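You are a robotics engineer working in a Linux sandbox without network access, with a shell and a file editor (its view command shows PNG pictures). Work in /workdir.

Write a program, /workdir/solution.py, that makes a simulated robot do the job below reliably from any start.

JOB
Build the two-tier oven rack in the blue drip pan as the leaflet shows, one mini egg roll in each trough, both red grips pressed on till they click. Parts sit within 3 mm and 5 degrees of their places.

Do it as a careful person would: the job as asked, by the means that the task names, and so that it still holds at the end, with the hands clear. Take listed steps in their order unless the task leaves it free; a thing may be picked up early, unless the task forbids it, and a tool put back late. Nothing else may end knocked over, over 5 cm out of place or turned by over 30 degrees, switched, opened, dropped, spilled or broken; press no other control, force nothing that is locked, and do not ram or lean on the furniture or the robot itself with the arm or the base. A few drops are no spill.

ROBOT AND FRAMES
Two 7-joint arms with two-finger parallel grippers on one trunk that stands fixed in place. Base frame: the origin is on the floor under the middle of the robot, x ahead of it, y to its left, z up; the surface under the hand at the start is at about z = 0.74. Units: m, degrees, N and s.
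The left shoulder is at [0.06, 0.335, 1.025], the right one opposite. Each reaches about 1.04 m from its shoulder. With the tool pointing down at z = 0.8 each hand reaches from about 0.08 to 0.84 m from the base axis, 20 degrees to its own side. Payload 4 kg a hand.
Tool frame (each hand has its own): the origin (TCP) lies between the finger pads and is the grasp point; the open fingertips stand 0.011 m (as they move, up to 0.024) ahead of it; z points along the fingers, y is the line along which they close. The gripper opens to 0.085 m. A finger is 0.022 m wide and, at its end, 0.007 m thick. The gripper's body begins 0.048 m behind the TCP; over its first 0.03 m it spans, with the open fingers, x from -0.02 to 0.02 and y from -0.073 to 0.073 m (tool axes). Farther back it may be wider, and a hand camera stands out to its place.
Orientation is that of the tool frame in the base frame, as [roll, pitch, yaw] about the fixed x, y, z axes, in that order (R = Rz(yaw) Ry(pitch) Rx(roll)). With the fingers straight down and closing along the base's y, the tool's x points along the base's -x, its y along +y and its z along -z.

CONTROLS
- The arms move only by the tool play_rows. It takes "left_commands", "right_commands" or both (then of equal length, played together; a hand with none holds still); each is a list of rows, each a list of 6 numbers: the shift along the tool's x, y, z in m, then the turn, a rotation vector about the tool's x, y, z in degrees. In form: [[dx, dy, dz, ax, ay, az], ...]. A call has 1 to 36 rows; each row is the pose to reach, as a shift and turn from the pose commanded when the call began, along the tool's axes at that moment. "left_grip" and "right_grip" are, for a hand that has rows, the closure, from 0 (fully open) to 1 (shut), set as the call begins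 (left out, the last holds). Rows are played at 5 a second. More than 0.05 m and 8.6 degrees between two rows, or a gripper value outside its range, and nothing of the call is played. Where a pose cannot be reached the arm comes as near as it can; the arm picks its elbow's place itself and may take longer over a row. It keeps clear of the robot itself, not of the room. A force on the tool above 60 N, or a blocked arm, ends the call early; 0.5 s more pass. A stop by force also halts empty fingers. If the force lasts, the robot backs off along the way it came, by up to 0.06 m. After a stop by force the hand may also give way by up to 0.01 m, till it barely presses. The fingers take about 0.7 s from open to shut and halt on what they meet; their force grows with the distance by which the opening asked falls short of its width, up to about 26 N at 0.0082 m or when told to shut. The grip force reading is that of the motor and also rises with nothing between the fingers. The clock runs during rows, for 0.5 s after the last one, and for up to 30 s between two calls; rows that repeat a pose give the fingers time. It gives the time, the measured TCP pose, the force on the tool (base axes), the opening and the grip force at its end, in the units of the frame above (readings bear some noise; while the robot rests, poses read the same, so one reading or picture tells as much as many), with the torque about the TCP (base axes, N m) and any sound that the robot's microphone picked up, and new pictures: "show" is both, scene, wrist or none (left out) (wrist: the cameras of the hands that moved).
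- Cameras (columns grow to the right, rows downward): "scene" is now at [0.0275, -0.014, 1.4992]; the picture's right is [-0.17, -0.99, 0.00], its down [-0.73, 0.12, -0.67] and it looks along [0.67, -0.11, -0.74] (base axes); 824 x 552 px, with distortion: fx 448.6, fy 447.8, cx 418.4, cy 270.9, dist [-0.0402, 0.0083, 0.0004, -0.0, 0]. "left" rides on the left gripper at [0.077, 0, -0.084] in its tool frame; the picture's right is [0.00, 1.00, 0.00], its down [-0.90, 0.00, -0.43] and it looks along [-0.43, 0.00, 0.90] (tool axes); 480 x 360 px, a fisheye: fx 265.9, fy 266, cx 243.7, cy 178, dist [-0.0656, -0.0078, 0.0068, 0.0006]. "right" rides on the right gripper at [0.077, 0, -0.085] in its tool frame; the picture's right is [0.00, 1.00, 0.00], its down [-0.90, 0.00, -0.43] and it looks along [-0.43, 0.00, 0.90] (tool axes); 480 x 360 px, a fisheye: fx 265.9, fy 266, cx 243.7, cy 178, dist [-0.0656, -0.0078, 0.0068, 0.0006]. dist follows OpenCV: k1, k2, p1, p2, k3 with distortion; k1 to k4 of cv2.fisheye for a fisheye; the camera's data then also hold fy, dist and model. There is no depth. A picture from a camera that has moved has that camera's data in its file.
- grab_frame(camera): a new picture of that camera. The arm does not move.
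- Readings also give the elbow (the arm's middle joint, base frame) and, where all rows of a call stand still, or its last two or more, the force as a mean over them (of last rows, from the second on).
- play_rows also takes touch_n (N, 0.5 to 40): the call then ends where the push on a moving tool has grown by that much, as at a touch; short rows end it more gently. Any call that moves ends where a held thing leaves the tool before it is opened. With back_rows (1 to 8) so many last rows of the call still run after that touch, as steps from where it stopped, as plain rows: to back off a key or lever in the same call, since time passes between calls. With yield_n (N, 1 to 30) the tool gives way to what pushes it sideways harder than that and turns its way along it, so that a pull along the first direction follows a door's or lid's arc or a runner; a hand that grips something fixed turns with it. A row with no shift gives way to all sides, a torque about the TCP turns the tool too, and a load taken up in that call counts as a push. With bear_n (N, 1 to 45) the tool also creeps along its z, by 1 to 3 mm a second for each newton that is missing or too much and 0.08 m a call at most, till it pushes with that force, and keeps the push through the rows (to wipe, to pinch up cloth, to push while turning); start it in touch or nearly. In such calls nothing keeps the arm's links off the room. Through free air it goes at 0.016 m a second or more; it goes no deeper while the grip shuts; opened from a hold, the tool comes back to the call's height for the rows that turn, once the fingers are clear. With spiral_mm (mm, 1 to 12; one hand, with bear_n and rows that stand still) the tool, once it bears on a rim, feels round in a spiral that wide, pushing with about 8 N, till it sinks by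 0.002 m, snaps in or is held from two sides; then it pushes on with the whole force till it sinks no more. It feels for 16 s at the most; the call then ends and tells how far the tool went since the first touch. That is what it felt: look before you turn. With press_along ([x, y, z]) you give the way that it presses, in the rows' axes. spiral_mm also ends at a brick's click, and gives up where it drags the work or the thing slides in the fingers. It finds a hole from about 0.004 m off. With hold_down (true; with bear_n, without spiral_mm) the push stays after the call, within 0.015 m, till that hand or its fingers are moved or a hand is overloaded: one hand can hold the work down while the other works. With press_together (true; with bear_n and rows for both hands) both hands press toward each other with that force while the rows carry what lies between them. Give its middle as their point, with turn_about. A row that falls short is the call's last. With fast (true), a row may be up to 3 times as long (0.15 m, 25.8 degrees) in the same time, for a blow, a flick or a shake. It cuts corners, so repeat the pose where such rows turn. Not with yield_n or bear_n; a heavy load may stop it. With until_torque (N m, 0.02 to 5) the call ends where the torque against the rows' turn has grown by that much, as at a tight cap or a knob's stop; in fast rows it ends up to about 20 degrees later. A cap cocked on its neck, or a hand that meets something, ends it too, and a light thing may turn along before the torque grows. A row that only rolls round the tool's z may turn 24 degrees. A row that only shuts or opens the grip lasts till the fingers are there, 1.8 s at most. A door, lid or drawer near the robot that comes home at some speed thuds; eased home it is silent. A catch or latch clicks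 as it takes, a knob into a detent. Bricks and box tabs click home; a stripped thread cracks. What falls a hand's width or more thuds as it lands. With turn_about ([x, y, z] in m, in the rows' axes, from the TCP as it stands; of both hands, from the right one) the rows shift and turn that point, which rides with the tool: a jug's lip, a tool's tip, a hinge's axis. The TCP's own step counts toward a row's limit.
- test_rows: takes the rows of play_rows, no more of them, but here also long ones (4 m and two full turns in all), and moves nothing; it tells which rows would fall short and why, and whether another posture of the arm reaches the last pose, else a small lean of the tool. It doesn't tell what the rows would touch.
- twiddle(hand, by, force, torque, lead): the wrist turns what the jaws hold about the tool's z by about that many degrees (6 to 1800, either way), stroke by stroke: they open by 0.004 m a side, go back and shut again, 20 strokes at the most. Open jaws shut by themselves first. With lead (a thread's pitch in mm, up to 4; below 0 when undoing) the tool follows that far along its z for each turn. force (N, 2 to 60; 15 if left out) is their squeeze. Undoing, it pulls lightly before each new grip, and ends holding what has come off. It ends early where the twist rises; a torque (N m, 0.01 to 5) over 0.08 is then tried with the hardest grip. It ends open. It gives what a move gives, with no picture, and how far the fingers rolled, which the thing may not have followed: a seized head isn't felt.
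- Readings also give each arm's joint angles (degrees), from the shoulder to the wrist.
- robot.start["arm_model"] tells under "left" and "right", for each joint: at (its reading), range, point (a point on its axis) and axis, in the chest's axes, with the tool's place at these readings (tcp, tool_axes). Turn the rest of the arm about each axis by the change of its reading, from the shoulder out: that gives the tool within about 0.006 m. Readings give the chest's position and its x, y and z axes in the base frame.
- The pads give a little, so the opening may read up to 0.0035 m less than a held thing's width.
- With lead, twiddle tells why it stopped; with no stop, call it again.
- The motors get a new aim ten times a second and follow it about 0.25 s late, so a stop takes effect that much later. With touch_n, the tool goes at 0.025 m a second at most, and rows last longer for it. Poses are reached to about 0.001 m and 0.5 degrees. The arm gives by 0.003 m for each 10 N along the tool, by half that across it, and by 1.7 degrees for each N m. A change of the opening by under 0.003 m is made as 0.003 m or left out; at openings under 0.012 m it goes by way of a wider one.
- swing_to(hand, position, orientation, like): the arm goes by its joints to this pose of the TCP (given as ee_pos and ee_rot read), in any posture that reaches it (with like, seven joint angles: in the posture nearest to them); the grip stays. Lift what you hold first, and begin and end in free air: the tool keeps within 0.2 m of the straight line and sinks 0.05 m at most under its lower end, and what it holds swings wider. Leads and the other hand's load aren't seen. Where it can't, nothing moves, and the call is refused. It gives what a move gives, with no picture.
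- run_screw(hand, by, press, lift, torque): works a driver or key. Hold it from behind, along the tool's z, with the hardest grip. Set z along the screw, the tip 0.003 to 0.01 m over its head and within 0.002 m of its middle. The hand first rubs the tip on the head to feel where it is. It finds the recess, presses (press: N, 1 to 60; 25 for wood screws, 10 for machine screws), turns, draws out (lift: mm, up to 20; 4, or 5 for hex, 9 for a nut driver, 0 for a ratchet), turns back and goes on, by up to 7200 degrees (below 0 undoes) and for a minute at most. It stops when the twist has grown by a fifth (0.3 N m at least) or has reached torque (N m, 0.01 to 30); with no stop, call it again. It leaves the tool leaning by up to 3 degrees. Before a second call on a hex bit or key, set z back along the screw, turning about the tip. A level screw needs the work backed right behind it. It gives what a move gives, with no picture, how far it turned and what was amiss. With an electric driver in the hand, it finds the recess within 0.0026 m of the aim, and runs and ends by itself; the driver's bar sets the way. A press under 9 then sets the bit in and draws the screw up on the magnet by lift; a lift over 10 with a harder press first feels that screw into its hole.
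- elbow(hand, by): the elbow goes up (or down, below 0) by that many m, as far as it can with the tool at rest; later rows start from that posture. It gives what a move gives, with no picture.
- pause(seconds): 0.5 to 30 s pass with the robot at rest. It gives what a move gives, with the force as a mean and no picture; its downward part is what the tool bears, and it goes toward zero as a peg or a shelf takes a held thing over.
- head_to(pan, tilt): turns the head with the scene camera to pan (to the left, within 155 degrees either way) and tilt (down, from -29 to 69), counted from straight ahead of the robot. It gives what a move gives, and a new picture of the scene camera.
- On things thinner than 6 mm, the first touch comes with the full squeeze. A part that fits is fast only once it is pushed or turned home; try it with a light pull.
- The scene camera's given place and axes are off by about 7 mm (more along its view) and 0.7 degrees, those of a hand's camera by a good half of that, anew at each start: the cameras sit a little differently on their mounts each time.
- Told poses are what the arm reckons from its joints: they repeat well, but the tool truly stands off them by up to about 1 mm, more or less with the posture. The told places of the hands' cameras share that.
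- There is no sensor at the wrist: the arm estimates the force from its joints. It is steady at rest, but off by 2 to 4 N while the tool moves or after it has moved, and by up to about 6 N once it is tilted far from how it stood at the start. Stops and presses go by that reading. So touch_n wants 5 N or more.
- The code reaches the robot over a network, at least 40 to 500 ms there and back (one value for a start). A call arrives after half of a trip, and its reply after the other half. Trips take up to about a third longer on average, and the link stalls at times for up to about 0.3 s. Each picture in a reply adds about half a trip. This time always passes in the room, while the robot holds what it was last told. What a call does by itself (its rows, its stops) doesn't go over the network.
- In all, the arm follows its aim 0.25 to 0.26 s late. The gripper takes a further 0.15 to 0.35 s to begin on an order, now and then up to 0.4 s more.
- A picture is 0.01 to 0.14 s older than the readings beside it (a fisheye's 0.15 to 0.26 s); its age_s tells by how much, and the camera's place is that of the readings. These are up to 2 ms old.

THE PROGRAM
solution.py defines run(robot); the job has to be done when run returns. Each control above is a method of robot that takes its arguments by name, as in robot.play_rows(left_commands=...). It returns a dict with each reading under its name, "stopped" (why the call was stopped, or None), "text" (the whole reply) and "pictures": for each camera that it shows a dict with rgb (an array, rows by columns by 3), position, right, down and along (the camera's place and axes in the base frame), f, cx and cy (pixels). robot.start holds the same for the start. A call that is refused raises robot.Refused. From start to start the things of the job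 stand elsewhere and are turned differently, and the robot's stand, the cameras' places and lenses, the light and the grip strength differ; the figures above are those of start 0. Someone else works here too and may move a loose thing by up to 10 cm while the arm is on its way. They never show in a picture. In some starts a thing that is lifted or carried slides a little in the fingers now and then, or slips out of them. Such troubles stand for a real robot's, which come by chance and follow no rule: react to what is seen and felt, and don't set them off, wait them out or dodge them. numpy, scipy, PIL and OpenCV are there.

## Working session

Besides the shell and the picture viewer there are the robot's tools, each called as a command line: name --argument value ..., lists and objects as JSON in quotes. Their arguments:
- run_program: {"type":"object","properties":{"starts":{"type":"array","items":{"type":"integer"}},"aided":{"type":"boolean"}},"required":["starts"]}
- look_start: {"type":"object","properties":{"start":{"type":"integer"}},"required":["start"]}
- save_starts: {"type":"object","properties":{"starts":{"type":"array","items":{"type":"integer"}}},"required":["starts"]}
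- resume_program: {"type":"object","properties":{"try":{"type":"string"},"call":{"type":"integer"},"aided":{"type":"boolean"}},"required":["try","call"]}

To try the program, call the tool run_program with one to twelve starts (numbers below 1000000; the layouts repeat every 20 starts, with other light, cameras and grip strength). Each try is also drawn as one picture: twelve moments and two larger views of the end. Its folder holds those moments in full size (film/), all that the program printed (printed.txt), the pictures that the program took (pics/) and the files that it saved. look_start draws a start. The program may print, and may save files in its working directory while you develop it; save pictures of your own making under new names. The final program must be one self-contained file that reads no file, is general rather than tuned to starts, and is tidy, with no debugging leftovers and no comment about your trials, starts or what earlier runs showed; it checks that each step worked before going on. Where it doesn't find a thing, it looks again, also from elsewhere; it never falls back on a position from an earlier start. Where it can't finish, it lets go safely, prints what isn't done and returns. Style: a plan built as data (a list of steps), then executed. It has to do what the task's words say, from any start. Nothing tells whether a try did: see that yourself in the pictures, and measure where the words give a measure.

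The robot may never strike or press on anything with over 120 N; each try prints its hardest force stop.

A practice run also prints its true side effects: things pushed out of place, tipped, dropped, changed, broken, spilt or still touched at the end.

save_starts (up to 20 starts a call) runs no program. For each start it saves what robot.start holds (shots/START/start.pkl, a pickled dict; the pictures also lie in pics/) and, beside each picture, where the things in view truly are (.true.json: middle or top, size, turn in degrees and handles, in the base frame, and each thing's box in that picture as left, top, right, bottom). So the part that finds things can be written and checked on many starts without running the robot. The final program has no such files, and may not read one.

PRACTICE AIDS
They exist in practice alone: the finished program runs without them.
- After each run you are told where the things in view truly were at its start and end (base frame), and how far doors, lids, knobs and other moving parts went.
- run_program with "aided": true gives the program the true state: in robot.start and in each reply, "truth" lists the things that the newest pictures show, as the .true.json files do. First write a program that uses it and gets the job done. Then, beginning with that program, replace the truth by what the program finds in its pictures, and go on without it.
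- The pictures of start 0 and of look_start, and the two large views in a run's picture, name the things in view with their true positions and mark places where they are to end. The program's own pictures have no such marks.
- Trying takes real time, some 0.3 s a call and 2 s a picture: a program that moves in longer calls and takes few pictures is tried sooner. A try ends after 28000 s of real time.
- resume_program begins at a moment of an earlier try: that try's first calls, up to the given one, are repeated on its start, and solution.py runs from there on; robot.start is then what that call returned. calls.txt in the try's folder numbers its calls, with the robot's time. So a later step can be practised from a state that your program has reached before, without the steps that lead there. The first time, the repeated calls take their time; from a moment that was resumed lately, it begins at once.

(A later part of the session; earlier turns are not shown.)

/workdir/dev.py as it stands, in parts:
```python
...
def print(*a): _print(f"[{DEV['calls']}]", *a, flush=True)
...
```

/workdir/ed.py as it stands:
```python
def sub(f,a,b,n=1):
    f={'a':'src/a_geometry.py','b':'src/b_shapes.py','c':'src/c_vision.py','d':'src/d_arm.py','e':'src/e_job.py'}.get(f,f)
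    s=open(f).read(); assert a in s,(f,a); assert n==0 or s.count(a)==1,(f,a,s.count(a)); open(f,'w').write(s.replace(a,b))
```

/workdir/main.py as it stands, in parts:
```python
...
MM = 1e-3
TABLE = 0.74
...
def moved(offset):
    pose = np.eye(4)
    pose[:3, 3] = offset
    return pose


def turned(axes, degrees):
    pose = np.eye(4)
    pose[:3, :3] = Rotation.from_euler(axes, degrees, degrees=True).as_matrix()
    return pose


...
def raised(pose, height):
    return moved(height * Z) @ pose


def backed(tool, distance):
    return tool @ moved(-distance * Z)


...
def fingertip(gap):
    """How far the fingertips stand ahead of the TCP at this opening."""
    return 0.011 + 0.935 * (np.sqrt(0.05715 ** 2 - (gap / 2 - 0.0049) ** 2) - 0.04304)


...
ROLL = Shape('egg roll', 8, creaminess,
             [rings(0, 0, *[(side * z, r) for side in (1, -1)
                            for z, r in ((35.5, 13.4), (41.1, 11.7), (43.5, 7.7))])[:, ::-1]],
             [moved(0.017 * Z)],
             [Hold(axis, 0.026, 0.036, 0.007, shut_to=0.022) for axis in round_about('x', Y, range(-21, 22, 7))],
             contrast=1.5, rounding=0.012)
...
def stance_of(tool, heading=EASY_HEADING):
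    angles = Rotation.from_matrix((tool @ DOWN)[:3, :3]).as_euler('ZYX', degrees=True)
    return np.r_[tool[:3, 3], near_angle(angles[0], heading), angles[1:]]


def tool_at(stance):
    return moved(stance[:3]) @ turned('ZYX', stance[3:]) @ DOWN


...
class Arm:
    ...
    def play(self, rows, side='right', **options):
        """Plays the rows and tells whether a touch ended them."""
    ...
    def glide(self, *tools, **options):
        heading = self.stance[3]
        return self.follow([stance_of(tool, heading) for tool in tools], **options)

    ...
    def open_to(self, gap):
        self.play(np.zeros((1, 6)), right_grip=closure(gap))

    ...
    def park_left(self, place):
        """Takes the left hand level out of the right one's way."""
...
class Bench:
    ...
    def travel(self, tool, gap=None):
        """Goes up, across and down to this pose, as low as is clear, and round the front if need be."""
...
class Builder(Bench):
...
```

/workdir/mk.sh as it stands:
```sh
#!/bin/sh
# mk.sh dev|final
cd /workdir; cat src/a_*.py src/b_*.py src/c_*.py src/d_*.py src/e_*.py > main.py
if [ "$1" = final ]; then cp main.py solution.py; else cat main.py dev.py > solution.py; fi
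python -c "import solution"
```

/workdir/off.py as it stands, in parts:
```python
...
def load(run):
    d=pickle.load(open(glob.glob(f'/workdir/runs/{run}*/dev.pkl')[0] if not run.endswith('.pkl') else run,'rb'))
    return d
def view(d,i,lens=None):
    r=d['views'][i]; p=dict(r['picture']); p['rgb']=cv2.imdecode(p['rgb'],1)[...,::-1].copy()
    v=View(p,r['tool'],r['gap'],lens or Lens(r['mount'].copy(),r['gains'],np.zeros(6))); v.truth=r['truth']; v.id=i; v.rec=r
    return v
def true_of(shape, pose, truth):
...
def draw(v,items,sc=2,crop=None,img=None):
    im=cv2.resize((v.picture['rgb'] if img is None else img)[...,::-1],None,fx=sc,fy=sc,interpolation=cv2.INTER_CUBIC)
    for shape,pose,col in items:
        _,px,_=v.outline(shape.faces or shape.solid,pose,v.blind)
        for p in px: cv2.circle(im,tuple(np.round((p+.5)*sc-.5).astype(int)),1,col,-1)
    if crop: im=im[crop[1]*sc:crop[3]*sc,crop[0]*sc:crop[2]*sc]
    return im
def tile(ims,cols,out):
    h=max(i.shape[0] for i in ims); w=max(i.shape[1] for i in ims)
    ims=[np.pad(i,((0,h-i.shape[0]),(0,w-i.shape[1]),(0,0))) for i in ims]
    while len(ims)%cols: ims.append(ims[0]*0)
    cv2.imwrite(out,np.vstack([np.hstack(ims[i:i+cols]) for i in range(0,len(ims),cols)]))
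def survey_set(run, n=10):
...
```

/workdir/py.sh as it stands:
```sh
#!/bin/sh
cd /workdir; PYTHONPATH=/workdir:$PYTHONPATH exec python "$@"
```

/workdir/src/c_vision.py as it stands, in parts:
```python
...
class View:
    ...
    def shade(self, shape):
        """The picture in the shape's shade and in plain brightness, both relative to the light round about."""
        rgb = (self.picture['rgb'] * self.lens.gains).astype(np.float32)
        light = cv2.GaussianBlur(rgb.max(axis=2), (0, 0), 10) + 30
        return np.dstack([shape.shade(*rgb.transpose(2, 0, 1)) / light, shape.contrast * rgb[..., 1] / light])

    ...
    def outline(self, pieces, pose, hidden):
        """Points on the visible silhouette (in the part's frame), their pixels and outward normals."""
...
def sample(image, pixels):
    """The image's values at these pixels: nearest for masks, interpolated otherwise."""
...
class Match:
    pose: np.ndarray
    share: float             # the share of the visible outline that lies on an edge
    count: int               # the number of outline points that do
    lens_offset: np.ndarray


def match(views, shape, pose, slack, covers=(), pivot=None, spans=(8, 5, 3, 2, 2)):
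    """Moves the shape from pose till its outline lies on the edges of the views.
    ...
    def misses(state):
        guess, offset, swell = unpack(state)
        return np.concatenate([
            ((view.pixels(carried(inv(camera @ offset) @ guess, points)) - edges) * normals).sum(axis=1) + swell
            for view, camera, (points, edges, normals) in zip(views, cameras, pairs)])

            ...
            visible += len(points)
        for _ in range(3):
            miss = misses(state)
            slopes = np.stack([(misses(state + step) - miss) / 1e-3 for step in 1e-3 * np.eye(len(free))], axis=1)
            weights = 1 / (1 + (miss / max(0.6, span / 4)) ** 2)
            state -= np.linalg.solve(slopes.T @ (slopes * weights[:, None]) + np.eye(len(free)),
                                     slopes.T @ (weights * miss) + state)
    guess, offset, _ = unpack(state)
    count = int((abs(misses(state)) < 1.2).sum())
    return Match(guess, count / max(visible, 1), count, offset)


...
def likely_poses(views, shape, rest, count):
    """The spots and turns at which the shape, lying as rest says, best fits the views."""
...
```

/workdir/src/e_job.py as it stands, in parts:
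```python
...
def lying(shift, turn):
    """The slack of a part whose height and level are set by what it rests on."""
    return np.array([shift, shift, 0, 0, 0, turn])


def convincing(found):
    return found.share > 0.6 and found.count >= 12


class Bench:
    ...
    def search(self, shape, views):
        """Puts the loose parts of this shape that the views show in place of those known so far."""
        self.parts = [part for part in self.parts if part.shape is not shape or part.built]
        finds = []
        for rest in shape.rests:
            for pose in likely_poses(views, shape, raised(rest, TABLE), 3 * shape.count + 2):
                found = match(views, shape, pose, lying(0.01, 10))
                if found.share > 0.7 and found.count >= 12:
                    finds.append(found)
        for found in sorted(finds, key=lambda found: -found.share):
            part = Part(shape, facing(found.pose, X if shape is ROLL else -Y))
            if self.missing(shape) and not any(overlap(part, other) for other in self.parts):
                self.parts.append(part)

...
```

run_program --starts '[1]' --aided true

```text
start 1: the program ran to its end; ended at 137 s after 55 calls; force stops 0; side effects: none; picture: runs/015_start1/film.png
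truly, at the start (base frame, m): blue drip pan middle [0.633, -0.178, 0.749], turned -99.0 degrees; black lower rack middle [0.463, -0.472, 0.763], turned -85.0 degrees; silver upper rack middle [0.702, -0.498, 0.762], turned -1.0 degrees; rack leg middle [0.482, -0.081, 0.783], turned -86.0 degrees; rack leg middle [0.485, -0.121, 0.783], turned -86.0 degrees; rack leg middle [0.487, -0.161, 0.783], turned -86.0 degrees; rack leg middle [0.49, -0.201, 0.783], turned -86.0 degrees; mini egg roll middle [0.446, 0.166, 0.757], turned -1.0 degrees; mini egg roll middle [0.445, 0.114, 0.757], turned -1.0 degrees; mini egg roll middle [0.445, 0.062, 0.757], turned -1.0 degrees; mini egg roll middle [0.444, 0.01, 0.757], turned -1.0 degrees; mini egg roll middle [0.566, 0.164, 0.757], turned -1.0 degrees; mini egg roll middle [0.565, 0.112, 0.757], turned -1.0 degrees; mini egg roll middle [0.565, 0.06, 0.757], turned -1.0 degrees; mini egg roll middle [0.564, 0.008, 0.757], turned -1.0 degrees; red grip middle [0.409, -0.196, 0.748], turned 124.0 degrees
truly, at the end (base frame, m): blue drip pan middle [0.633, -0.178, 0.749], turned -99.0 degrees; black lower rack middle [0.632, -0.178, 0.767], turned -98.0 degrees; silver upper rack middle [0.702, -0.498, 0.762], turned -1.0 degrees; rack leg middle [0.482, -0.081, 0.783], turned -86.0 degrees; rack leg middle [0.485, -0.121, 0.783], turned -86.0 degrees; rack leg middle [0.487, -0.161, 0.783], turned -86.0 degrees; rack leg middle [0.49, -0.201, 0.783], turned -86.0 degrees; mini egg roll middle [0.446, 0.166, 0.757], turned -1.0 degrees; mini egg roll middle [0.445, 0.114, 0.757], turned -1.0 degrees; mini egg roll middle [0.445, 0.062, 0.757], turned -1.0 degrees; mini egg roll middle [0.444, 0.01, 0.757], turned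 -1.0 degrees; mini egg roll middle [0.566, 0.164, 0.757], turned -1.0 degrees; mini egg roll middle [0.565, 0.112, 0.757], turned -1.0 degrees; mini egg roll middle [0.565, 0.06, 0.757], turned -1.0 degrees; mini egg roll middle [0.564, 0.008, 0.757], turned -1.0 degrees; red grip middle [0.409, -0.196, 0.748], turned 124.0 degrees
[14] search drip pan 1 missing 0
[14] search lower rack 1 missing 0
[26]    fit lower rack  0.98/4709 moved 0.3 0.1 (-0.3 0.3 0.0|0.0 t0) [ 0.11  1.67  3.13 -0.22  0.29  0.05] table 0.7400
[28]    fit drip pan  1.00/288 moved 0.7 0.0 (-0.8 0.9 0.0|0.4 t0)
[40] search upper rack 1 missing 0
[40] search egg roll 8 missing 0 (2.9 239.4 0.0|-87.0 t0)
[40] search red grip 2 missing 0 [ 413.74 -288.85  748.  ]
[40] search leg 4 missing 0
[40] take lower rack cost 0.0 [  0.46  -0.47   0.77 -84.99   0.     0.  ] -> [  0.63  -0.18   0.77 -98.58   0.     0.  ]
[42]    fit lower rack  0.98/839 moved 0.1 0.1 (-0.4 0.4 0.0|0.1 t0)
[46]    took gap 54.1 F 41.3 [-46.2, 43.2, -41.0, 107.7, 40.1, 44.7, 78.2]
[48]    load lower rack (-0.6 0.9 -0.8|0.3 t0) gap 54.1 F 40.9
[48]    fit lower rack held 0.93/842 moved 0.3 0.3 (-0.5 1.1 -0.8|0.0 t0)
[48]    fit drip pan  0.99/196 moved 0.2 0.0 (-0.7 0.7 0.0|0.4 t0)
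[52]    lowered short -0.2 [1.3, 1.2, 1.0] [-1.2, 59.4, -33.9, 71.7, 34.1, 59.0, 44.9]
[55]    fit drip pan  1.00/231 moved 0.6 0.0 (-0.7 1.3 0.0|0.4 t0)
[55]    fit lower rack  0.84/687 moved 0.5 0.2 (-0.1 0.9 0.0|-0.4 t0)
[55] done: lower rack into the pan
[55] take egg roll cost 124.0 [  0.56   0.39   0.78 -76.34  27.83  23.91] -> [ 0.65 -0.12  0.79  3.29 27.83 23.91]
[55] egg roll into the lower trough at -66 mm: the egg roll is out of reach
[55] take egg roll cost 124.0 [  0.56   0.39   0.78 -76.34  27.83  23.91] -> [ 0.65 -0.12  0.79  3.29 27.83 23.91]
[55] egg roll into the lower trough at -66 mm: the egg roll is out of reach
[55] take egg roll cost 124.0 [  0.56   0.39   0.78 -76.34  27.83  23.91] -> [ 0.65 -0.12  0.79  3.29 27.83 23.91]
[55] egg roll into the lower trough at -66 mm: the egg roll is out of reach
[55] cpu 14 views 22
```

```bash
cd /workdir; cat > tmp/t8.py <<'EOF'
from off import *
def feats(vs,shape,pose):
    ins=[];outs=[]
    for v in vs:
        _,px,n=v.outline(shape.faces or shape.solid,pose,v.blind)
        if len(px): sh=v.shade(shape)[...,0].copy(); ins+=list(sample(sh,(px-2.5*n)[None])[0]); outs+=list(sample(sh,(px+3*n)[None])[0])
    return (np.median(ins),np.median(np.array(ins)-outs)) if ins else (0,0)
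d=load('015'); ids=[i for i in d['views'] if 28<i<=40]; vs=[view(d,i) for i in ids]; truth=[t for v in vs for t in v.truth]
sets=[(vs,truth)]+[(lambda a:(a[0][:4]+a[0][7:9],a[1]))(survey_set(f'013_start{s}')) for s in range(1,7)]
tile([draw(v,[],1) for v in vs],3,'tmp/a.png')
for vs,truth in sets:
    shape=ROLL; out=[]
    for pose in likely_poses(vs,shape,raised(shape.rests[0],TABLE),26):
        f=match(vs,shape,pose,lying(.01,10)); e=true_of(shape,f.pose,truth); ok=e is not None and norm(e[0])<8
        if f.share>.6 or ok: out.append(('+' if ok else '-')+'%d/%d:%d/%d'%(f.share*100,f.count,*np.array(feats(vs,shape,f.pose))*100))
    print(*out)
EOF
./py.sh tmp/t8.py
```

```text
+89/94:28/45 +97/183:35/43 +94/178:32/40 +92/152:30/40 +94/157:27/31 +96/106:28/33 +99/201:29/32 +92/184:27/31 -77/21:17/16 -100/30:14/32 -72/16:15/17 -70/122:31/32 -61/60:26/18 -93/28:14/24 -64/119:28/24 -60/116:26/25
+98/216:26/47 +91/154:30/41 +94/206:25/43 +98/173:29/36 +98/154:24/30 +93/174:23/33 +94/149:25/31 -100/36:16/33 +90/100:27/29 -61/132:18/28 -63/19:16/19 -77/24:8/21 -74/29:11/16 -60/94:20/16 -62/115:19/19 -62/86:26/22 -70/110:26/23
+93/186:25/49 +98/188:25/48 +98/201:29/45 -67/61:16/29 +98/147:24/38 +95/202:26/46 +98/147:23/33 +88/185:24/35 +94/158:24/34 -88/32:11/35 -91/32:10/35 -87/29:13/29 -67/131:23/32 -75/25:14/36 -63/122:21/28 -69/131:22/29 -69/107:21/24 -83/41:-9/9 -73/28:4/19 -63/53:12/11
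+96/191:28/48 +98/196:29/47 +95/161:27/46 +100/143:27/42 +99/213:25/46 +96/203:29/40 -65/56:29/20 +91/139:28/36 +93/170:26/36 -91/33:15/33 -65/21:17/14 -83/30:17/36 -66/127:25/34 -65/21:14/20 -69/135:27/36 -71/99:23/26 -60/52:6/12
+100/45:26/33 +96/93:24/31 -100/15:11/38 +95/76:24/32 +95/44:27/32 +97/204:20/30 +93/171:17/23 -73/17:5/23 +84/114:18/23 -65/60:-18/-11 -69/23:7/3 +88/137:15/18 -63/140:14/14 -72/62:24/23 -70/31:23/22 -67/52:24/21
+96/50:36/40 +100/96:40/42 +100/46:40/41 +95/67:39/41 +100/205:34/39 +94/159:36/38 +91/126:32/38 +92/144:34/36 -96/28:15/26 -76/64:41/32 -63/138:32/28 -64/115:34/24 -75/33:39/32 -70/31:42/34 -63/94:23/9 -62/98:28/17 -64/40:34/29
+95/78:32/34 +90/72:35/38 +98/86:40/41 +80/70:30/36 +94/165:29/29 +90/147:27/27 -77/37:13/27 +90/190:20/23 +81/118:24/24 -70/43:4/18 -62/20:18/19 -67/53:35/29 -69/67:-12/-13 -62/54:27/22 -65/56:37/27
```

View /workdir/tmp/a.png

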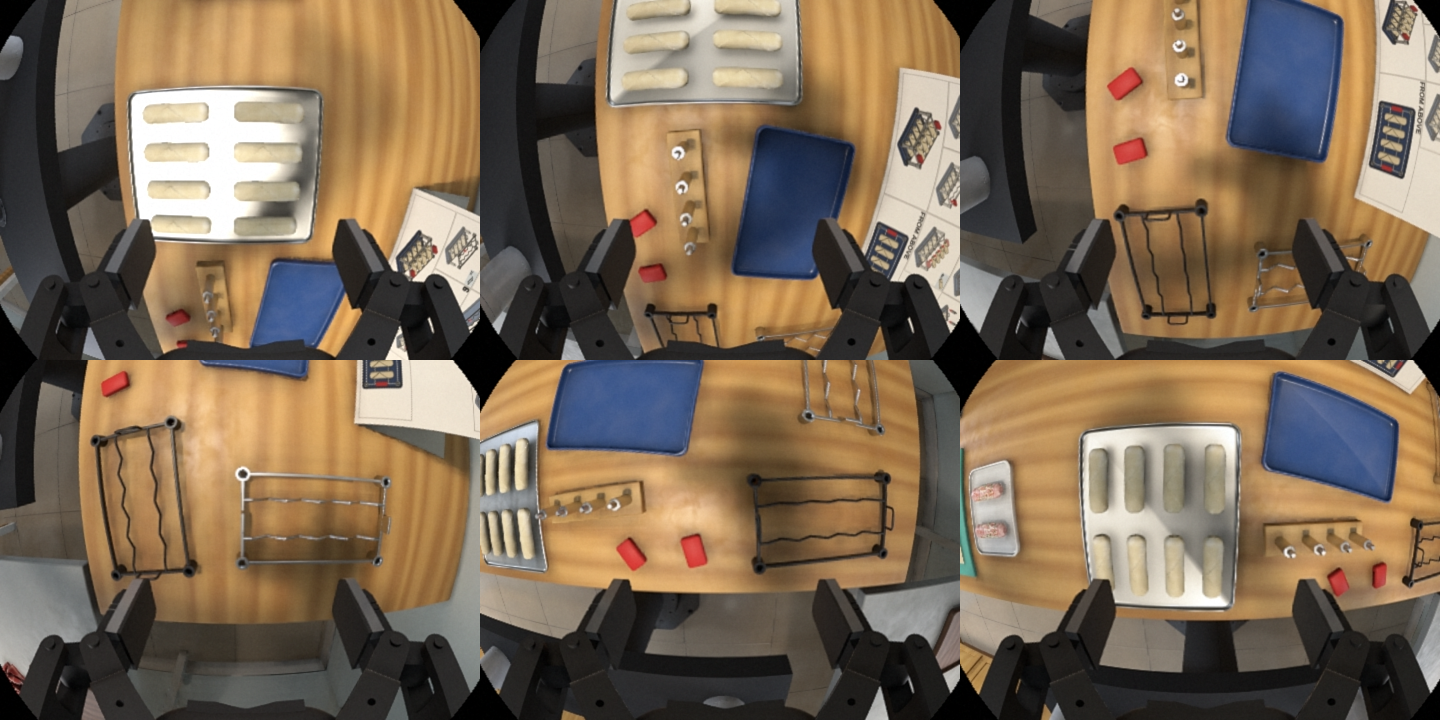

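```bash
cd /workdir; python - <<'EOF'
from ed import sub
sub('c','''    count: int               # the number of outline points that do
''','''    witnesses: int           # the number of views that show a fair stretch of it
''')
sub('c','''    count = int((abs(misses(state)) < 1.2).sum())
    return Match(guess, count / max(visible, 1), count, offset)
''','''    hits = np.split(abs(misses(state)) < 1.2, np.cumsum([len(points) for points, _, _ in pairs]))
    counts = np.array([part.sum() for part in hits])
    return Match(guess, counts.sum() / max(visible, 1), (counts >= 8).sum(), offset)
''')
sub('e',"found.share > 0.6 and found.count >= 12","found.share > 0.6 and found.witnesses > 0")
sub('e',"found.share > 0.7 and found.count >= 12","found.share > 0.7 and found.witnesses > 1")
sub('dev.py',"m.count","m.witnesses",0)
EOF
./mk.sh dev
```

```text
(no output)
```

run_program --starts '[1]' --aided true

```text
start 1: the program ran to its end; ended at 714 s after 364 calls; force stops 0; side effects: mini roll0 broken; mini roll3 broken; picture: runs/016_start1/film.png
truly, at the start (base frame, m): blue drip pan middle [0.633, -0.178, 0.749], turned -99.0 degrees; black lower rack middle [0.463, -0.472, 0.763], turned -85.0 degrees; silver upper rack middle [0.702, -0.498, 0.762], turned -1.0 degrees; rack leg middle [0.482, -0.081, 0.783], turned -86.0 degrees; rack leg middle [0.485, -0.121, 0.783], turned -86.0 degrees; rack leg middle [0.487, -0.161, 0.783], turned -86.0 degrees; rack leg middle [0.49, -0.201, 0.783], turned -86.0 degrees; mini egg roll middle [0.446, 0.166, 0.757], turned -1.0 degrees; mini egg roll middle [0.445, 0.114, 0.757], turned -1.0 degrees; mini egg roll middle [0.445, 0.062, 0.757], turned -1.0 degrees; mini egg roll middle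 [0.444, 0.01, 0.757], turned -1.0 degrees; mini egg roll middle [0.566, 0.164, 0.757], turned -1.0 degrees; mini egg roll middle [0.565, 0.112, 0.757], turned -1.0 degrees; mini egg roll middle [0.565, 0.06, 0.757], turned -1.0 degrees; mini egg roll middle [0.564, 0.008, 0.757], turned -1.0 degrees; red grip middle [0.409, -0.196, 0.748], turned 124.0 degrees
truly, at the end (base frame, m): blue drip pan middle [0.633, -0.178, 0.749], turned -99.0 degrees; black lower rack middle [0.632, -0.176, 0.767], turned -100.0 degrees; silver upper rack middle [0.633, -0.176, 0.838], turned 80.0 degrees; rack leg middle [0.673, -0.284, 0.793], turned 144.0 degrees; rack leg middle [0.706, -0.087, 0.793], turned -126.0 degrees; rack leg middle [0.592, -0.068, 0.793], turned 144.0 degrees; rack leg middle [0.559, -0.265, 0.793], turned 145.0 degrees; mini egg roll middle [0.621, -0.242, 0.767], turned -10.0 degrees; mini egg roll middle [0.622, -0.241, 0.841], turned -10.0 degrees; mini egg roll middle [0.636, -0.154, 0.841], turned -10.0 degrees; mini egg roll middle [0.444, 0.009, 0.757], turned -2.0 degrees; mini egg roll middle [0.642, -0.112, 0.769], turned -10.0 degrees; mini egg roll middle [0.635, -0.155, 0.769], turned -10.0 degrees; mini egg roll middle [0.628, -0.198, 0.769], turned -10.0 degrees; mini egg roll middle [0.644, -0.111, 0.841], turned -10.0 degrees; red grip middle [0.649, -0.078, 0.858], turned -99.0 degrees
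ack  0.79/1 moved 0.3 0.0 (-1.0 0.8 0.0|0.4 t0)
[301]    fit egg roll  0.86/1 moved 0.6 0.4 (-0.5 -0.0 0.0|0.1 t11)
[301] done: egg roll into the upper trough at -66 mm
[301] take egg roll cost 6.8 [   0.44    0.12    0.78 -179.16    4.85   14.05] -> [   0.62   -0.24    0.86 -188.35    4.85   14.05]
[303]    fit egg roll  0.96/1 moved 0.7 0.4 (-0.2 -0.4 0.0|0.2 t0)
[307]    took gap 23.1 F 4.0 [69.6, 59.8, 33.3, 60.8, -16.1, 72.9, -43.7]
[309]    load egg roll (0.2 0.8 -0.3|-0.4 t1) gap 23.1 F 3.2
[309]    fit upper rack  0.84/1 moved 0.5 0.0 (-0.6 1.0 0.0|0.4 t0)
[314]    fit upper rack  0.82/1 moved 1.1 0.1 (-1.2 0.0 0.0|0.5 t0)
[314]    fit egg roll  0.97/1 moved 0.8 0.0 (-1.2 0.4 0.0|0.5 t2)
[314] done: egg roll into the upper trough at 66 mm
[314] take egg roll cost 1.6 [   0.44    0.06    0.77 -180.94    0.      0.  ] -> [   0.64   -0.15    0.86 -189.48    0.      0.  ]
[316]    fit egg roll  0.94/1 moved 1.2 0.3 (-0.7 -0.7 0.0|-0.3 t0)
[322]    took gap 22.9 F 3.6 [60.7, 48.1, 27.4, 83.5, -25.2, 54.6, -27.3]
[324]    load egg roll (0.6 0.7 -0.7|-0.4 t1) gap 22.9 F 3.9
[324]    fit upper rack  0.90/1 moved 0.3 0.1 (-0.9 0.0 0.0|0.5 t0)
[331]    fit upper rack  0.83/1 moved 0.4 0.1 (-1.3 0.0 0.0|0.4 t0)
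[331]    fit egg roll  0.94/1 moved 0.6 0.1 (-0.3 0.3 0.0|0.3 t4)
[331] done: egg roll into the upper trough at -22 mm
[331] take egg roll cost 4.3 [   0.44    0.01    0.77 -181.31   -0.      0.  ] -> [   0.63   -0.2     0.86 -189.59   -0.      0.  ]
[333]    fit egg roll  0.94/1 moved 0.9 0.2 (-0.5 -0.4 0.0|-0.1 t0)
[337]    text ['stopped in row 3 (right hand): the held thing left the tool; the commanded pose is now the measured one']
[337] egg roll into the upper trough at 22 mm: stopped in row 3 (right hand): the held thing left the tool; the commanded pose is now the measured one
[350] search egg roll 1 missing 0
[350] take egg roll cost 4.3 [   0.44    0.01    0.77 -182.19    0.      0.  ] -> [   0.63   -0.2     0.86 -189.59   -0.      0.  ]
[352]    fit egg roll  0.44/1 moved 0.9 2.8 (-0.4 1.7 -0.0|2.6 t0)
[352]    CHEAT egg roll
[357] egg roll into the upper trough at 22 mm: the fingers did not close on the egg roll
[357] take egg roll cost 4.3 [   0.44    0.01    0.77 -182.19    0.      0.  ] -> [   0.63   -0.2     0.86 -189.59   -0.      0.  ]
[359]    fit egg roll  0.47/1 moved 0.8 1.5 (-0.6 1.0 -0.0|1.3 t0)
[359]    CHEAT egg roll
[364] egg roll into the upper trough at 22 mm: the fingers did not close on the egg roll
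[364] cpu 33 views 88
```

```bash
cd /workdir; grep -v "fit \(lower\|upper\|drip\)[a-z ]* 0.[789]" runs/016_start1/printed.txt | cut -c1-150 | sed -n '8,130p'
```

```text
[40] take lower rack cost 0.0 [  0.46  -0.47   0.77 -85.1    0.     0.  ] -> [  0.63  -0.18   0.77 -98.69   0.     0.  ]
[47]    took gap 54.1 F 40.8 [-48.5, 44.5, -44.3, 107.9, 43.1, 45.7, 75.8]
[49]    load lower rack (-0.4 0.6 -0.9|0.0 t0) gap 54.1 F 41.8
[53]    lowered short -0.1 [0.7, -0.2, 0.2] [-2.6, 60.3, -37.0, 71.9, 37.2, 59.6, 42.7]
[56]    fit drip pan  1.00/1 moved 0.3 0.0 (-1.0 1.2 0.0|0.3 t0)
[56] done: lower rack into the pan
[56] take egg roll cost 1.4 [   0.56    0.16    0.77 -182.03    4.96   -7.03] -> [   0.64   -0.11    0.79 -189.26    4.96   -7.03]
[58]    fit egg roll  0.97/1 moved 0.3 0.6 (-0.9 0.4 0.0|0.2 t0)
[62]    took gap 23.1 F 2.7 [37.0, 62.1, -18.6, 50.6, 17.6, 60.9, -53.2]
[64]    load egg roll (0.0 0.1 -0.2|0.4 t1) gap 23.1 F 3.3
[70]    fit egg roll  0.96/1 moved 1.1 0.0 (-0.6 0.4 0.0|0.5 t5)
[70] done: egg roll into the lower trough at -66 mm
[70] take egg roll cost 2.5 [   0.56    0.11    0.77 -181.01    0.     -7.  ] -> [   0.64   -0.16    0.79 -188.57    0.     -7.  ]
[72]    fit egg roll  0.99/1 moved 0.7 0.1 (-0.2 0.2 0.0|0.0 t0)
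[78]    took gap 23.1 F 3.5 [29.9, 60.7, -22.5, 55.1, 16.6, 62.5, -48.8]
[80]    load egg roll (0.2 1.0 -0.6|0.4 t2) gap 23.1 F 3.5
[87]    fit egg roll  0.99/1 moved 1.2 0.1 (-0.3 1.1 0.0|0.4 t10)
[87] done: egg roll into the lower trough at -22 mm
[87] take egg roll cost 2.5 [   0.56    0.06    0.77 -180.75    0.     -7.  ] -> [   0.63   -0.2     0.79 -188.47   -0.     -7.  ]
[89]    fit egg roll  0.98/1 moved 0.5 0.3 (-1.0 0.3 0.0|-0.0 t0)
[95]    took gap 22.9 F 4.1 [24.5, 56.1, -22.5, 65.6, 15.4, 56.4, -46.1]
[97]    load egg roll (-0.7 1.2 -0.1|0.5 t0) gap 22.9 F 3.6
[104]    fit egg roll  0.97/1 moved 0.8 0.2 (-0.1 0.5 0.0|0.3 t11)
[104] done: egg roll into the lower trough at 22 mm
[104] take egg roll cost 4.3 [   0.45    0.17    0.77 -181.26    0.      7.  ] -> [   0.62   -0.24    0.79 -188.41    0.      7.  ]
[106]    fit egg roll  0.94/1 moved 0.4 0.3 (-0.7 -0.4 0.0|0.1 t0)
[111]    text ['stopped in row 1 (right hand): the held thing left the tool; the commanded pose is now the measured one']
[111] egg roll into the lower trough at 66 mm: stopped in row 1 (right hand): the held thing left the tool; the commanded pose is now the measured one
[111] take egg roll cost 4.3 [   0.45    0.17    0.77 -180.93    0.      7.  ] -> [   0.62   -0.24    0.79 -188.41    0.      7.  ]
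[113]    WATCH mini egg roll [0.446, 0.182, 0.754] -1.0 89
[113]    fit egg roll  0.12/1 moved 2.3 1.4 (-2.8 -17.4 3.0|1.5 t89)
[115]    fit egg roll  0.30/1 moved 1.3 2.4 (-1.9 -15.8 3.0|2.5 t89)
[127] search egg roll 5 missing 0 (0.3 0.9 3.0|0.3 t89)
[127] egg roll into the lower trough at 66 mm: the egg roll was not where it had been
[127] take egg roll cost 4.5 [   0.45    0.18    0.77 -180.68   -0.      7.  ] -> [   0.62   -0.24    0.79 -188.41    0.      7.  ]
[129]    fit egg roll  0.78/1 moved 1.5 0.9 (-0.2 2.2 3.0|-0.5 t89)
[133]    took gap 22.9 F 3.8 [64.2, 64.7, 28.3, 45.4, -21.3, 79.6, -46.5]
[135]    load egg roll (0.5 1.2 3.0|0.5 t90) gap 22.9 F 3.2
[142]    fit egg roll  0.87/1 moved 1.1 0.5 (0.3 1.0 2.0|-0.2 t92)
[142] done: egg roll into the lower trough at 66 mm
[142] take leg cost 0.0 [   0.48   -0.08    0.8  -119.92    0.      0.  ] -> [   0.67   -0.28    0.81 -248.61    0.      0.  ]
[144]    fit leg  0.93/1 moved 0.8 0.0 (0.4 1.1 0.0|0.0 t0)
[150]    took gap 14.8 F 41.7 [36.2, 37.7, 9.1, 94.4, -7.6, 48.5, 36.1]
[152]    load leg (0.2 -0.4 0.4|0.0 t0) gap 14.8 F 41.4
[152]    fit lower rack  0.66/1 moved 0.7 0.2 (-0.2 1.0 0.0|0.2 t0)
[156]    lowered short 0.1 [-1.1, 0.1, 3.4] [21.4, 58.0, 39.0, 65.3, -34.8, 67.8, -52.5]
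[159]    fit lower rack  0.67/1 moved 0.3 0.1 (-0.5 1.0 0.0|0.2 t0)
[159]    fit leg  0.87/1 moved 0.4 0.0 (-0.5 0.1 0.0|0.0 t0)
[159] done: leg into the socket at 100, 58 mm
[159] take leg cost 0.1 [   0.48   -0.12    0.8  -120.17    5.      0.  ] -> [   0.7    -0.09    0.81 -158.77    5.      0.  ]
[161]    fit leg  0.83/1 moved 0.8 0.0 (-0.0 1.1 0.0|0.0 t0)
[165]    took gap 14.8 F 42.1 [27.6, 34.0, 5.4, 102.6, -9.9, 40.2, 44.1]
[167]    load leg (0.3 0.7 0.2|0.0 t0) gap 14.8 F 42.4
[167]    fit lower rack  0.60/1 moved 0.6 0.1 (0.2 1.0 0.0|0.4 t0)
[167]    CHEAT lower rack
[169]    lowered short 0.1 [-0.6, -1.4, 4.8] [26.9, 61.2, 17.5, 50.1, -17.0, 65.7, 8.8]
[172]    fit lower rack  0.57/1 moved 0.4 0.2 (-0.8 1.1 0.0|0.4 t0)
[172]    CHEAT lower rack
[172]    fit leg  0.93/1 moved 0.2 0.0 (0.0 0.8 0.0|0.0 t0)
[172] done: leg into the socket at -100, 58 mm
[172] take leg cost 0.0 [   0.49   -0.16    0.8  -120.25    0.      0.  ] -> [   0.59   -0.07    0.81 -248.77    0.      0.  ]
[174]    fit leg  0.83/1 moved 0.7 0.0 (0.2 1.4 0.0|0.0 t0)
[180]    took gap 14.8 F 41.9 [26.1, 34.7, 7.0, 100.9, -6.1, 44.9, 44.0]
[182]    load leg (-0.4 -0.1 0.0|0.0 t0) gap 14.8 F 42.0
[182]    fit lower rack  0.56/1 moved 1.2 0.1 (-1.4 1.7 0.0|0.1 t0)
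[182]    CHEAT lower rack
[186]    lowered short 0.1 [-2.6, -1.3, 4.2] [44.8, 55.0, 38.6, 72.7, -34.5, 63.8, -72.4]
[189]    fit lower rack  0.61/1 moved 2.1 0.2 (-1.5 2.8 0.0|-0.0 t0)
[189]    fit leg  0.80/1 moved 0.2 0.0 (-0.3 0.6 0.0|0.0 t0)
[189] done: leg into the socket at -100, -58 mm
[189] take leg cost 0.0 [   0.49   -0.2     0.8  -120.04    0.      0.  ] -> [   0.56   -0.26    0.81 -249.02    0.      0.  ]
[191]    fit leg  0.79/1 moved 0.7 0.0 (-0.1 1.4 0.0|0.0 t0)
[195]    took gap 14.8 F 41.8 [22.0, 33.5, 7.6, 103.3, -6.1, 43.6, 48.7]
[197]    load leg (-0.4 0.4 0.6|0.0 t0) gap 14.8 F 41.4
[197]    fit lower rack  0.43/1 moved 3.0 0.0 (-1.0 -0.1 0.0|0.0 t0)
[197]    CHEAT lower rack
[201]    lowered short 0.2 [-0.7, -0.7, 0.4] [31.4, 46.2, 39.7, 93.9, -34.6, 53.1, -48.2]
[204]    fit lower rack  0.42/1 moved 1.3 0.7 (-0.8 -0.4 0.0|0.2 t0)
[204]    CHEAT lower rack
[204]    fit leg  0.93/1 moved 0.8 0.0 (-0.2 0.4 0.0|0.0 t0)
[204] done: leg into the socket at 100, -58 mm
[204] take upper rack cost 0.3 [   0.7    -0.5     0.77 -180.59   10.      0.  ] -> [  0.63  -0.18   0.84 -99.02  10.     0.  ]
[210]    took gap 54.1 F 41.2 [-7.0, 54.9, 18.8, 67.3, -23.0, 51.6, 29.1]
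[212]    load upper rack (-0.3 0.8 0.1|0.1 t0) gap 54.1 F 42.2
[212]    fit lower rack  0.55/1 moved 0.4 0.6 (-0.3 0.4 0.0|0.4 t0)
[212]    CHEAT lower rack
[216]    lowered short 1.5 [-1.9, -1.3, 4.2] [9.9, 46.5, -0.4, 75.2, -11.0, 55.5, 77.1]
[219]    fit lower rack  0.62/1 moved 0.2 0.5 (-0.3 0.8 0.0|0.5 t0)
[219] done: upper rack on to the legs
[221]    fit red grip  1.00/1 moved 0.4 0.2 (-0.6 -0.0 0.0|0.2 t90)
[221] take red grip cost 3.3 [  0.42  -0.21   0.77 -55.76  40.     0.  ] -> [   0.5    -0.49    0.77 -270.    -50.     -0.  ]
[224]    fit red grip  0.94/1 moved 0.9 0.0 (-0.1 0.6 0.0|0.2 t90)
[228]    took gap 42.1 F 40.0 [-32.2, 57.8, -44.3, 101.0, 3.4, 54.0, 118.2]
[231]    load red grip (-0.3 0.6 0.5|89.7 t0) gap 42.1 F 40.6
[231]    fit red grip held 0.94/1 moved 2.7 0.9 (-0.1 3.3 0.7|89.7 t0)
[234]    lowered short 0.4 [-1.7, -2.1, 2.3] [-31.6, 66.4, 21.8, 73.0, -49.8, 91.5, -20.5]
[236] take red grip cost 0.0 [   0.5    -0.48    0.77 -180.      5.      0.  ] -> [   0.65   -0.08    0.88 -189.39    5.      0.  ]
[238]    fit red grip  1.00/1 moved 2.9 0.0 (-0.5 0.7 0.0|-90.0 t0)
[242]    took gap 15.1 F 42.2 [-11.4, 35.9, 12.7, 107.5, -16.8, 33.6, 35.2]
[244]    load red grip (-0.9 0.4 -0.4|89.7 t0) gap 15.1 F 42.0
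[244]    fit red grip held 1.00/1 moved 0.7 0.3 (-0.9 0.1 -1.0|89.7 t0)
[247]    lowered short 0.4 [-1.8, 0.1, 3.6] [32.9, 50.1, 18.5, 61.6, -12.8, 65.6, -25.8]
[248]    text ['heard: snap']
[252]    fit red grip  0.98/1 moved 0.9 0.7 (-0.8 0.3 0.0|-89.8 t0)
[252] done: red grip on to the tab at -100 mm
[254]    fit red grip  1.00/1 moved 1.4 0.5 -
[254] take red grip cost 3.3 [  0.42  -0.3    0.77 -75.2   45.    -0.  ] -> [   0.5    -0.49    0.77 -270.    -45.      0.  ]
[256]    fit red grip  0.99/1 moved 0.5 0.1 -
[260]    took gap 42.1 F 41.0 [-47.4, 56.1, -36.4, 104.1, -8.9, 53.2, 129.6]
[263]    load red grip - gap 42.1 F 41.2
[263]    fit red grip held 0.92/1 moved 4.5 2.3 -
[267]    lowered short -0.3 [-0.3, -1.7, 2.9] [-23.5, 64.2, 33.4, 77.8, -54.8, 90.7, -16.4]
[269] take red grip cost 0.0 [   0.5    -0.48    0.77 -180.      0.      0.  ] -> [   0.61   -0.27    0.88 -189.52   -0.      0.  ]
[271]    fit red grip  1.00/1 moved 5.3 0.5 -
[275]    took gap 15.1 F 41.2 [-1.2, 40.0, 27.3, 102.4, -25.4, 43.6, 42.4]
[277]    load red grip - gap 15.1 F 41.0
[277]    fit red grip held 0.97/1 moved 0.4 1.0 -
[281]    lowered short 0.7 [-1.6, -0.8, 5.5] [23.2, 43.9, 32.1, 78.7, -24.3, 63.1, 2.6]
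[282]    text ['heard: snap']
[286]    fit red grip  1.00/1 moved 1.0 0.6 -
[286] done: red grip on to the tab at 100 mm
[286] take egg roll cost 6.9 [   0.56    0.      0.78 -182.91    9.7   -14.21] -> [   0.64   -0.11    0.86 -191.94    9.7   -14.21]
[288]    fit egg roll  0.97/1 moved 1.1 0.5 (-0.7 -0.1 -1.0|-0.0 t0)
```

View /workdir/runs/016_start1/film.png

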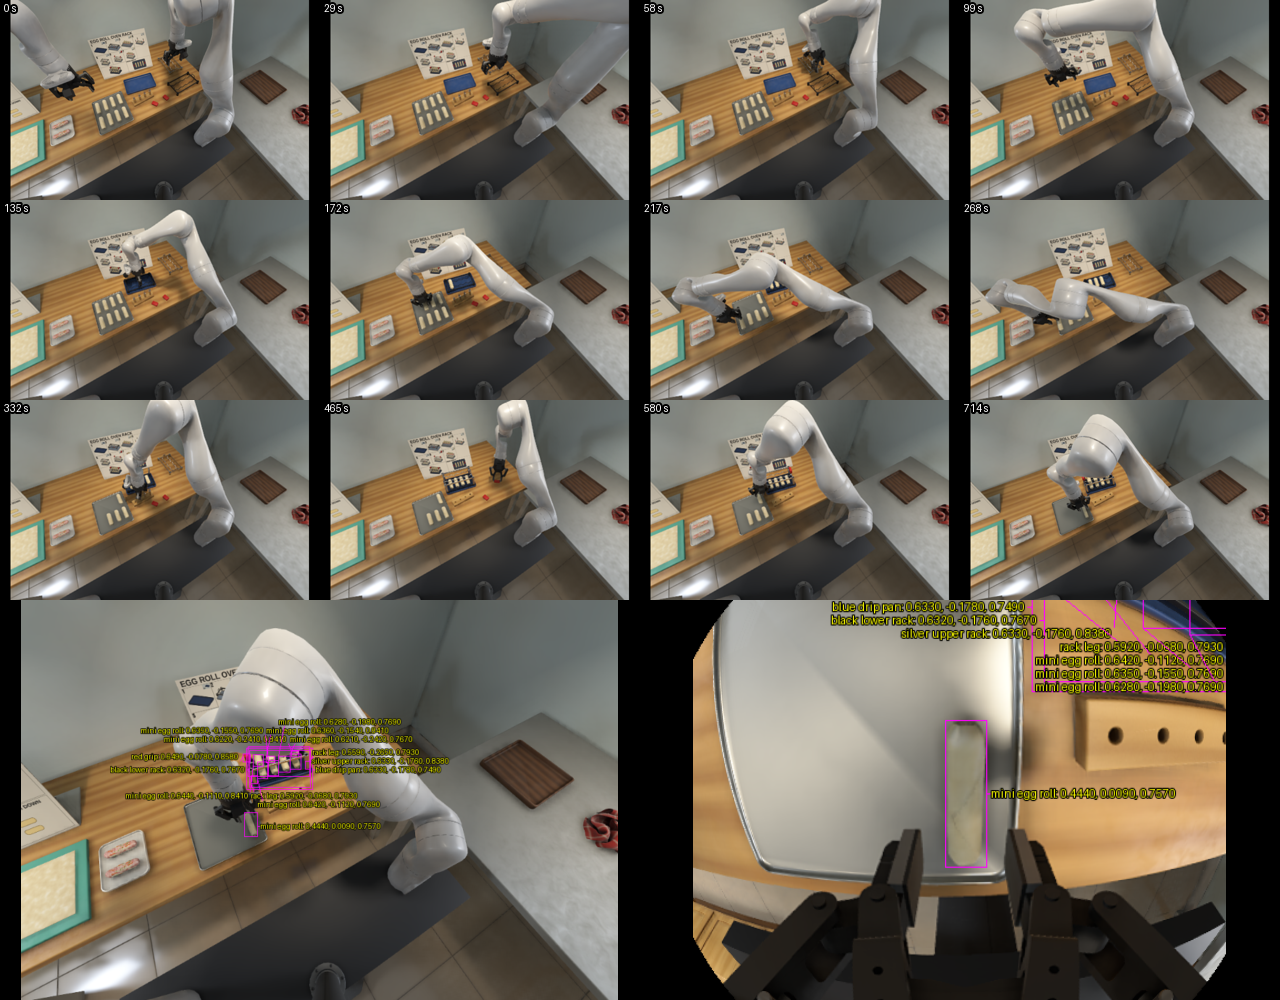

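```bash
cd /workdir; cat >> off.py <<'EOF'
def showlog(d,a,b):
    for n,o,k,r in d['log']:
        if a<=n<=b:
            T=moved(r['right_ee_pos'])@turned('xyz',r['right_ee_rot']); s=stance_of(T)
            print(n,'t%.1f'%r['clock'],k,{x:(round(y,3) if isinstance(y,float) else y) for x,y in o.items() if x!='press_along'},np.round(s[:3]*1e3,1),np.round(s[3:],1),'F',r['right_ft_force'],'gap %.1f %.1f'%(r['right_finger_gap']*1e3,r['right_gripper_force']),(r['stopped'] or '')[:40])
EOF
cat > tmp/t9.py <<'EOF'
from off import *
d=load('016')
for a,b in ((90,96),(106,112),(333,338)): showlog(d,a,b); print()
showlog(load('012'),73,78)
EOF
./py.sh tmp/t9.py; grep -n "roll" runs/0{05,06,07,08,09,10,11}_*/printed.txt | grep -i "gap\|grip" | cut -c1-200 | head -20
```

```text
90 t192.6 2 {} [564.2  52.7 812.5] [-181.3    0.    -6.9] F [0.4, -1.2, -0.7] gap 35.6 0.0 
91 t193.7 2 {} [563.6  54.3 813.6] [-180.8    0.    -6.9] F [-0.5, -0.9, -1.3] gap 35.6 0.1 
92 t194.8 2 {} [563.9  52.6 813.3] [-180.8    0.    -6.9] F [-1.4, -1.2, -0.9] gap 35.6 0.1 
93 t197.4 10 {'touch_n': 9} [564.4  59.1 773.3] [-181.3    0.2   -7.4] F [0.0, -0.1, 0.4] gap 35.6 0.0 
94 t198.7 1 {'right_grip': 0.742} [564.5  59.  773.6] [-181.3    0.2   -7.4] F [0.2, -0.1, 0.8] gap 22.9 3.5 
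95 t200.1 4 {} [564.1  58.9 809.1] [-181.3    0.2   -7.4] F [-0.7, 1.8, -1.2] gap 22.9 4.1 
96 t203.1 12 {} [ 629.7 -200.8  845.6] [-188.5   -0.2   -6.6] F [-0.6, 1.0, -1.0] gap 22.9 3.5 

106 t217.6 1 {'show': 'wrist'} [446.7 174.4 827.1] [-181.3    0.1    7.3] F [-0.9, 0.4, -0.5] gap 36.4 0.0 
107 t218.7 2 {} [445.7 173.5 813.7] [-180.9    0.2    7.1] F [-0.9, -0.9, -1.0] gap 36.4 0.1 
108 t219.7 2 {} [445.2 172.3 812.3] [-180.9   -0.3    6.9] F [-0.4, 0.0, -1.7] gap 36.4 0.1 
109 t220.7 2 {} [445.7 172.3 814.1] [-180.9    0.2    6.8] F [-0.5, -0.4, -0.1] gap 36.4 0.0 
110 t223.3 10 {'touch_n': 9} [444.6 167.6 772.7] [-180.9    0.2    6.8] F [-0.5, -0.9, 0.8] gap 36.4 0.0 
111 t225.6 1 {'right_grip': 0.742} [444.5 167.5 772.9] [-180.9   -0.2    7.3] F [-0.2, -1.1, -1.4] gap 21.6 0.0 stopped in row 1 (right hand): the held 
112 t227.9 7 {'right_grip': 0.577} [445.6 174.3 828.2] [-180.9   -0.1    7.1] F [0.0, -1.1, -2.1] gap 35.6 0.0 

333 t654.9 1 {'show': 'wrist'} [443.7  10.5 829. ] [-181.4   -0.2    0. ] F [-1.4, -1.1, 0.9] gap 36.4 0.1 
334 t656.0 2 {} [444.    9.7 813.8] [-181.4   -0.2    0. ] F [-1.0, 0.0, 0.2] gap 36.4 0.0 
335 t658.6 10 {'touch_n': 9} [443.1   9.2 773.5] [-181.1    0.1    0.2] F [-0.6, 0.9, -0.6] gap 36.4 0.1 
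336 t659.9 1 {'right_grip': 0.742} [443.2   9.2 773.7] [-181.1    0.1    0.2] F [-0.6, 1.0, -0.2] gap 21.6 13.3 
337 t660.9 4 {} [443.5   9.6 806.8] [-181.1    0.1    0.1] F [-2.0, 0.5, -0.3] gap 21.6 0.1 stopped in row 3 (right hand): the held 
338 t661.7 1 {'right_grip': 0.742} [443.5   9.6 806.8] [-181.1    0.1    0.2] F [-2.0, 0.7, -0.5] gap 21.6 0.0 

73 t160.0 1 {'show': 'wrist'} [637.3 127.4 824.9] [-173.8   15.     0.2] F [1.1, -0.9, -0.9] gap 36.4 0.0 
74 t161.4 2 {} [634.1 133.1 811.4] [-173.9   15.1   -0.2] F [-0.3, -0.6, 1.3] gap 36.4 0.1 
75 t162.6 2 {} [634. 132. 812.] [-173.8   15.     0.3] F [-2.0, -0.1, 1.6] gap 36.4 0.0 
76 t165.4 10 {'touch_n': 9} [645.2 133.7 773.3] [-173.4   15.1   -0.2] F [-1.2, 0.8, -0.4] gap 36.4 0.1 
77 t166.8 1 {'right_grip': 0.742} [645.3 133.6 772.3] [-173.4   15.1   -0.2] F [-1.6, -0.4, 1.3] gap 23.6 2.5 
78 t168.4 4 {} [644.9 133.6 807.7] [-173.4   15.2   -0.3] F [0.8, -1.3, -0.2] gap 12.4 0.0 stopped in row 4 (right hand): the held 
```

```bash
cd /workdir; cat > exp_roll.py <<'EOF'

ASK = [25, 24.5, 24, 23.5, 23, 22.5, 22, 21]
def run(robot):
    b = Builder(robot); arm = b.arm; arm.park_left(np.array([0.35, 0.5]))
    rolls = [t for t in robot.start['truth'] if t['name'] == 'mini egg roll']
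    for k, (t, ask) in enumerate(zip(rolls, ASK)):
        lean = 25 if t['centre'][0] > .6 else 10
        pose = moved(t['centre']) @ turned('z', t['yaw'])
        tool = backed(tool_at([*t['centre'], t['yaw'] - 180, lean, 0]), fingertip(.026) - .007)
        out = []
        def note(tag): out.append('%s %.1f/%.1f' % (tag, arm.gap * 1e3, arm.squeeze))
        try:
            b.travel(backed(tool, .04), .036); arm.glide(tool, stride=.01)
            arm.open_to(ask * MM); note('shut')
            for _ in range(3): arm.play(np.zeros((2, 6))); note('w')
            arm.glide(raised(tool, .02), stride=.012); note('lift')
            arm.glide(raised(tool, .06), moved([0, -.12, .06]) @ tool, raised(tool, .06)); note('carry')
            arm.play(np.zeros((15, 6))); note('w')
            arm.glide(raised(tool, .001), stride=.012); note('down')
        except Trouble as e: note(str(e)[:40])
        arm.open_to(.036); arm.glide(backed(tool, .05))
        print(k, ask, *out)
EOF
cat main.py exp_roll.py > solution.py; python -c "import solution"
```

```text
(no output)
```

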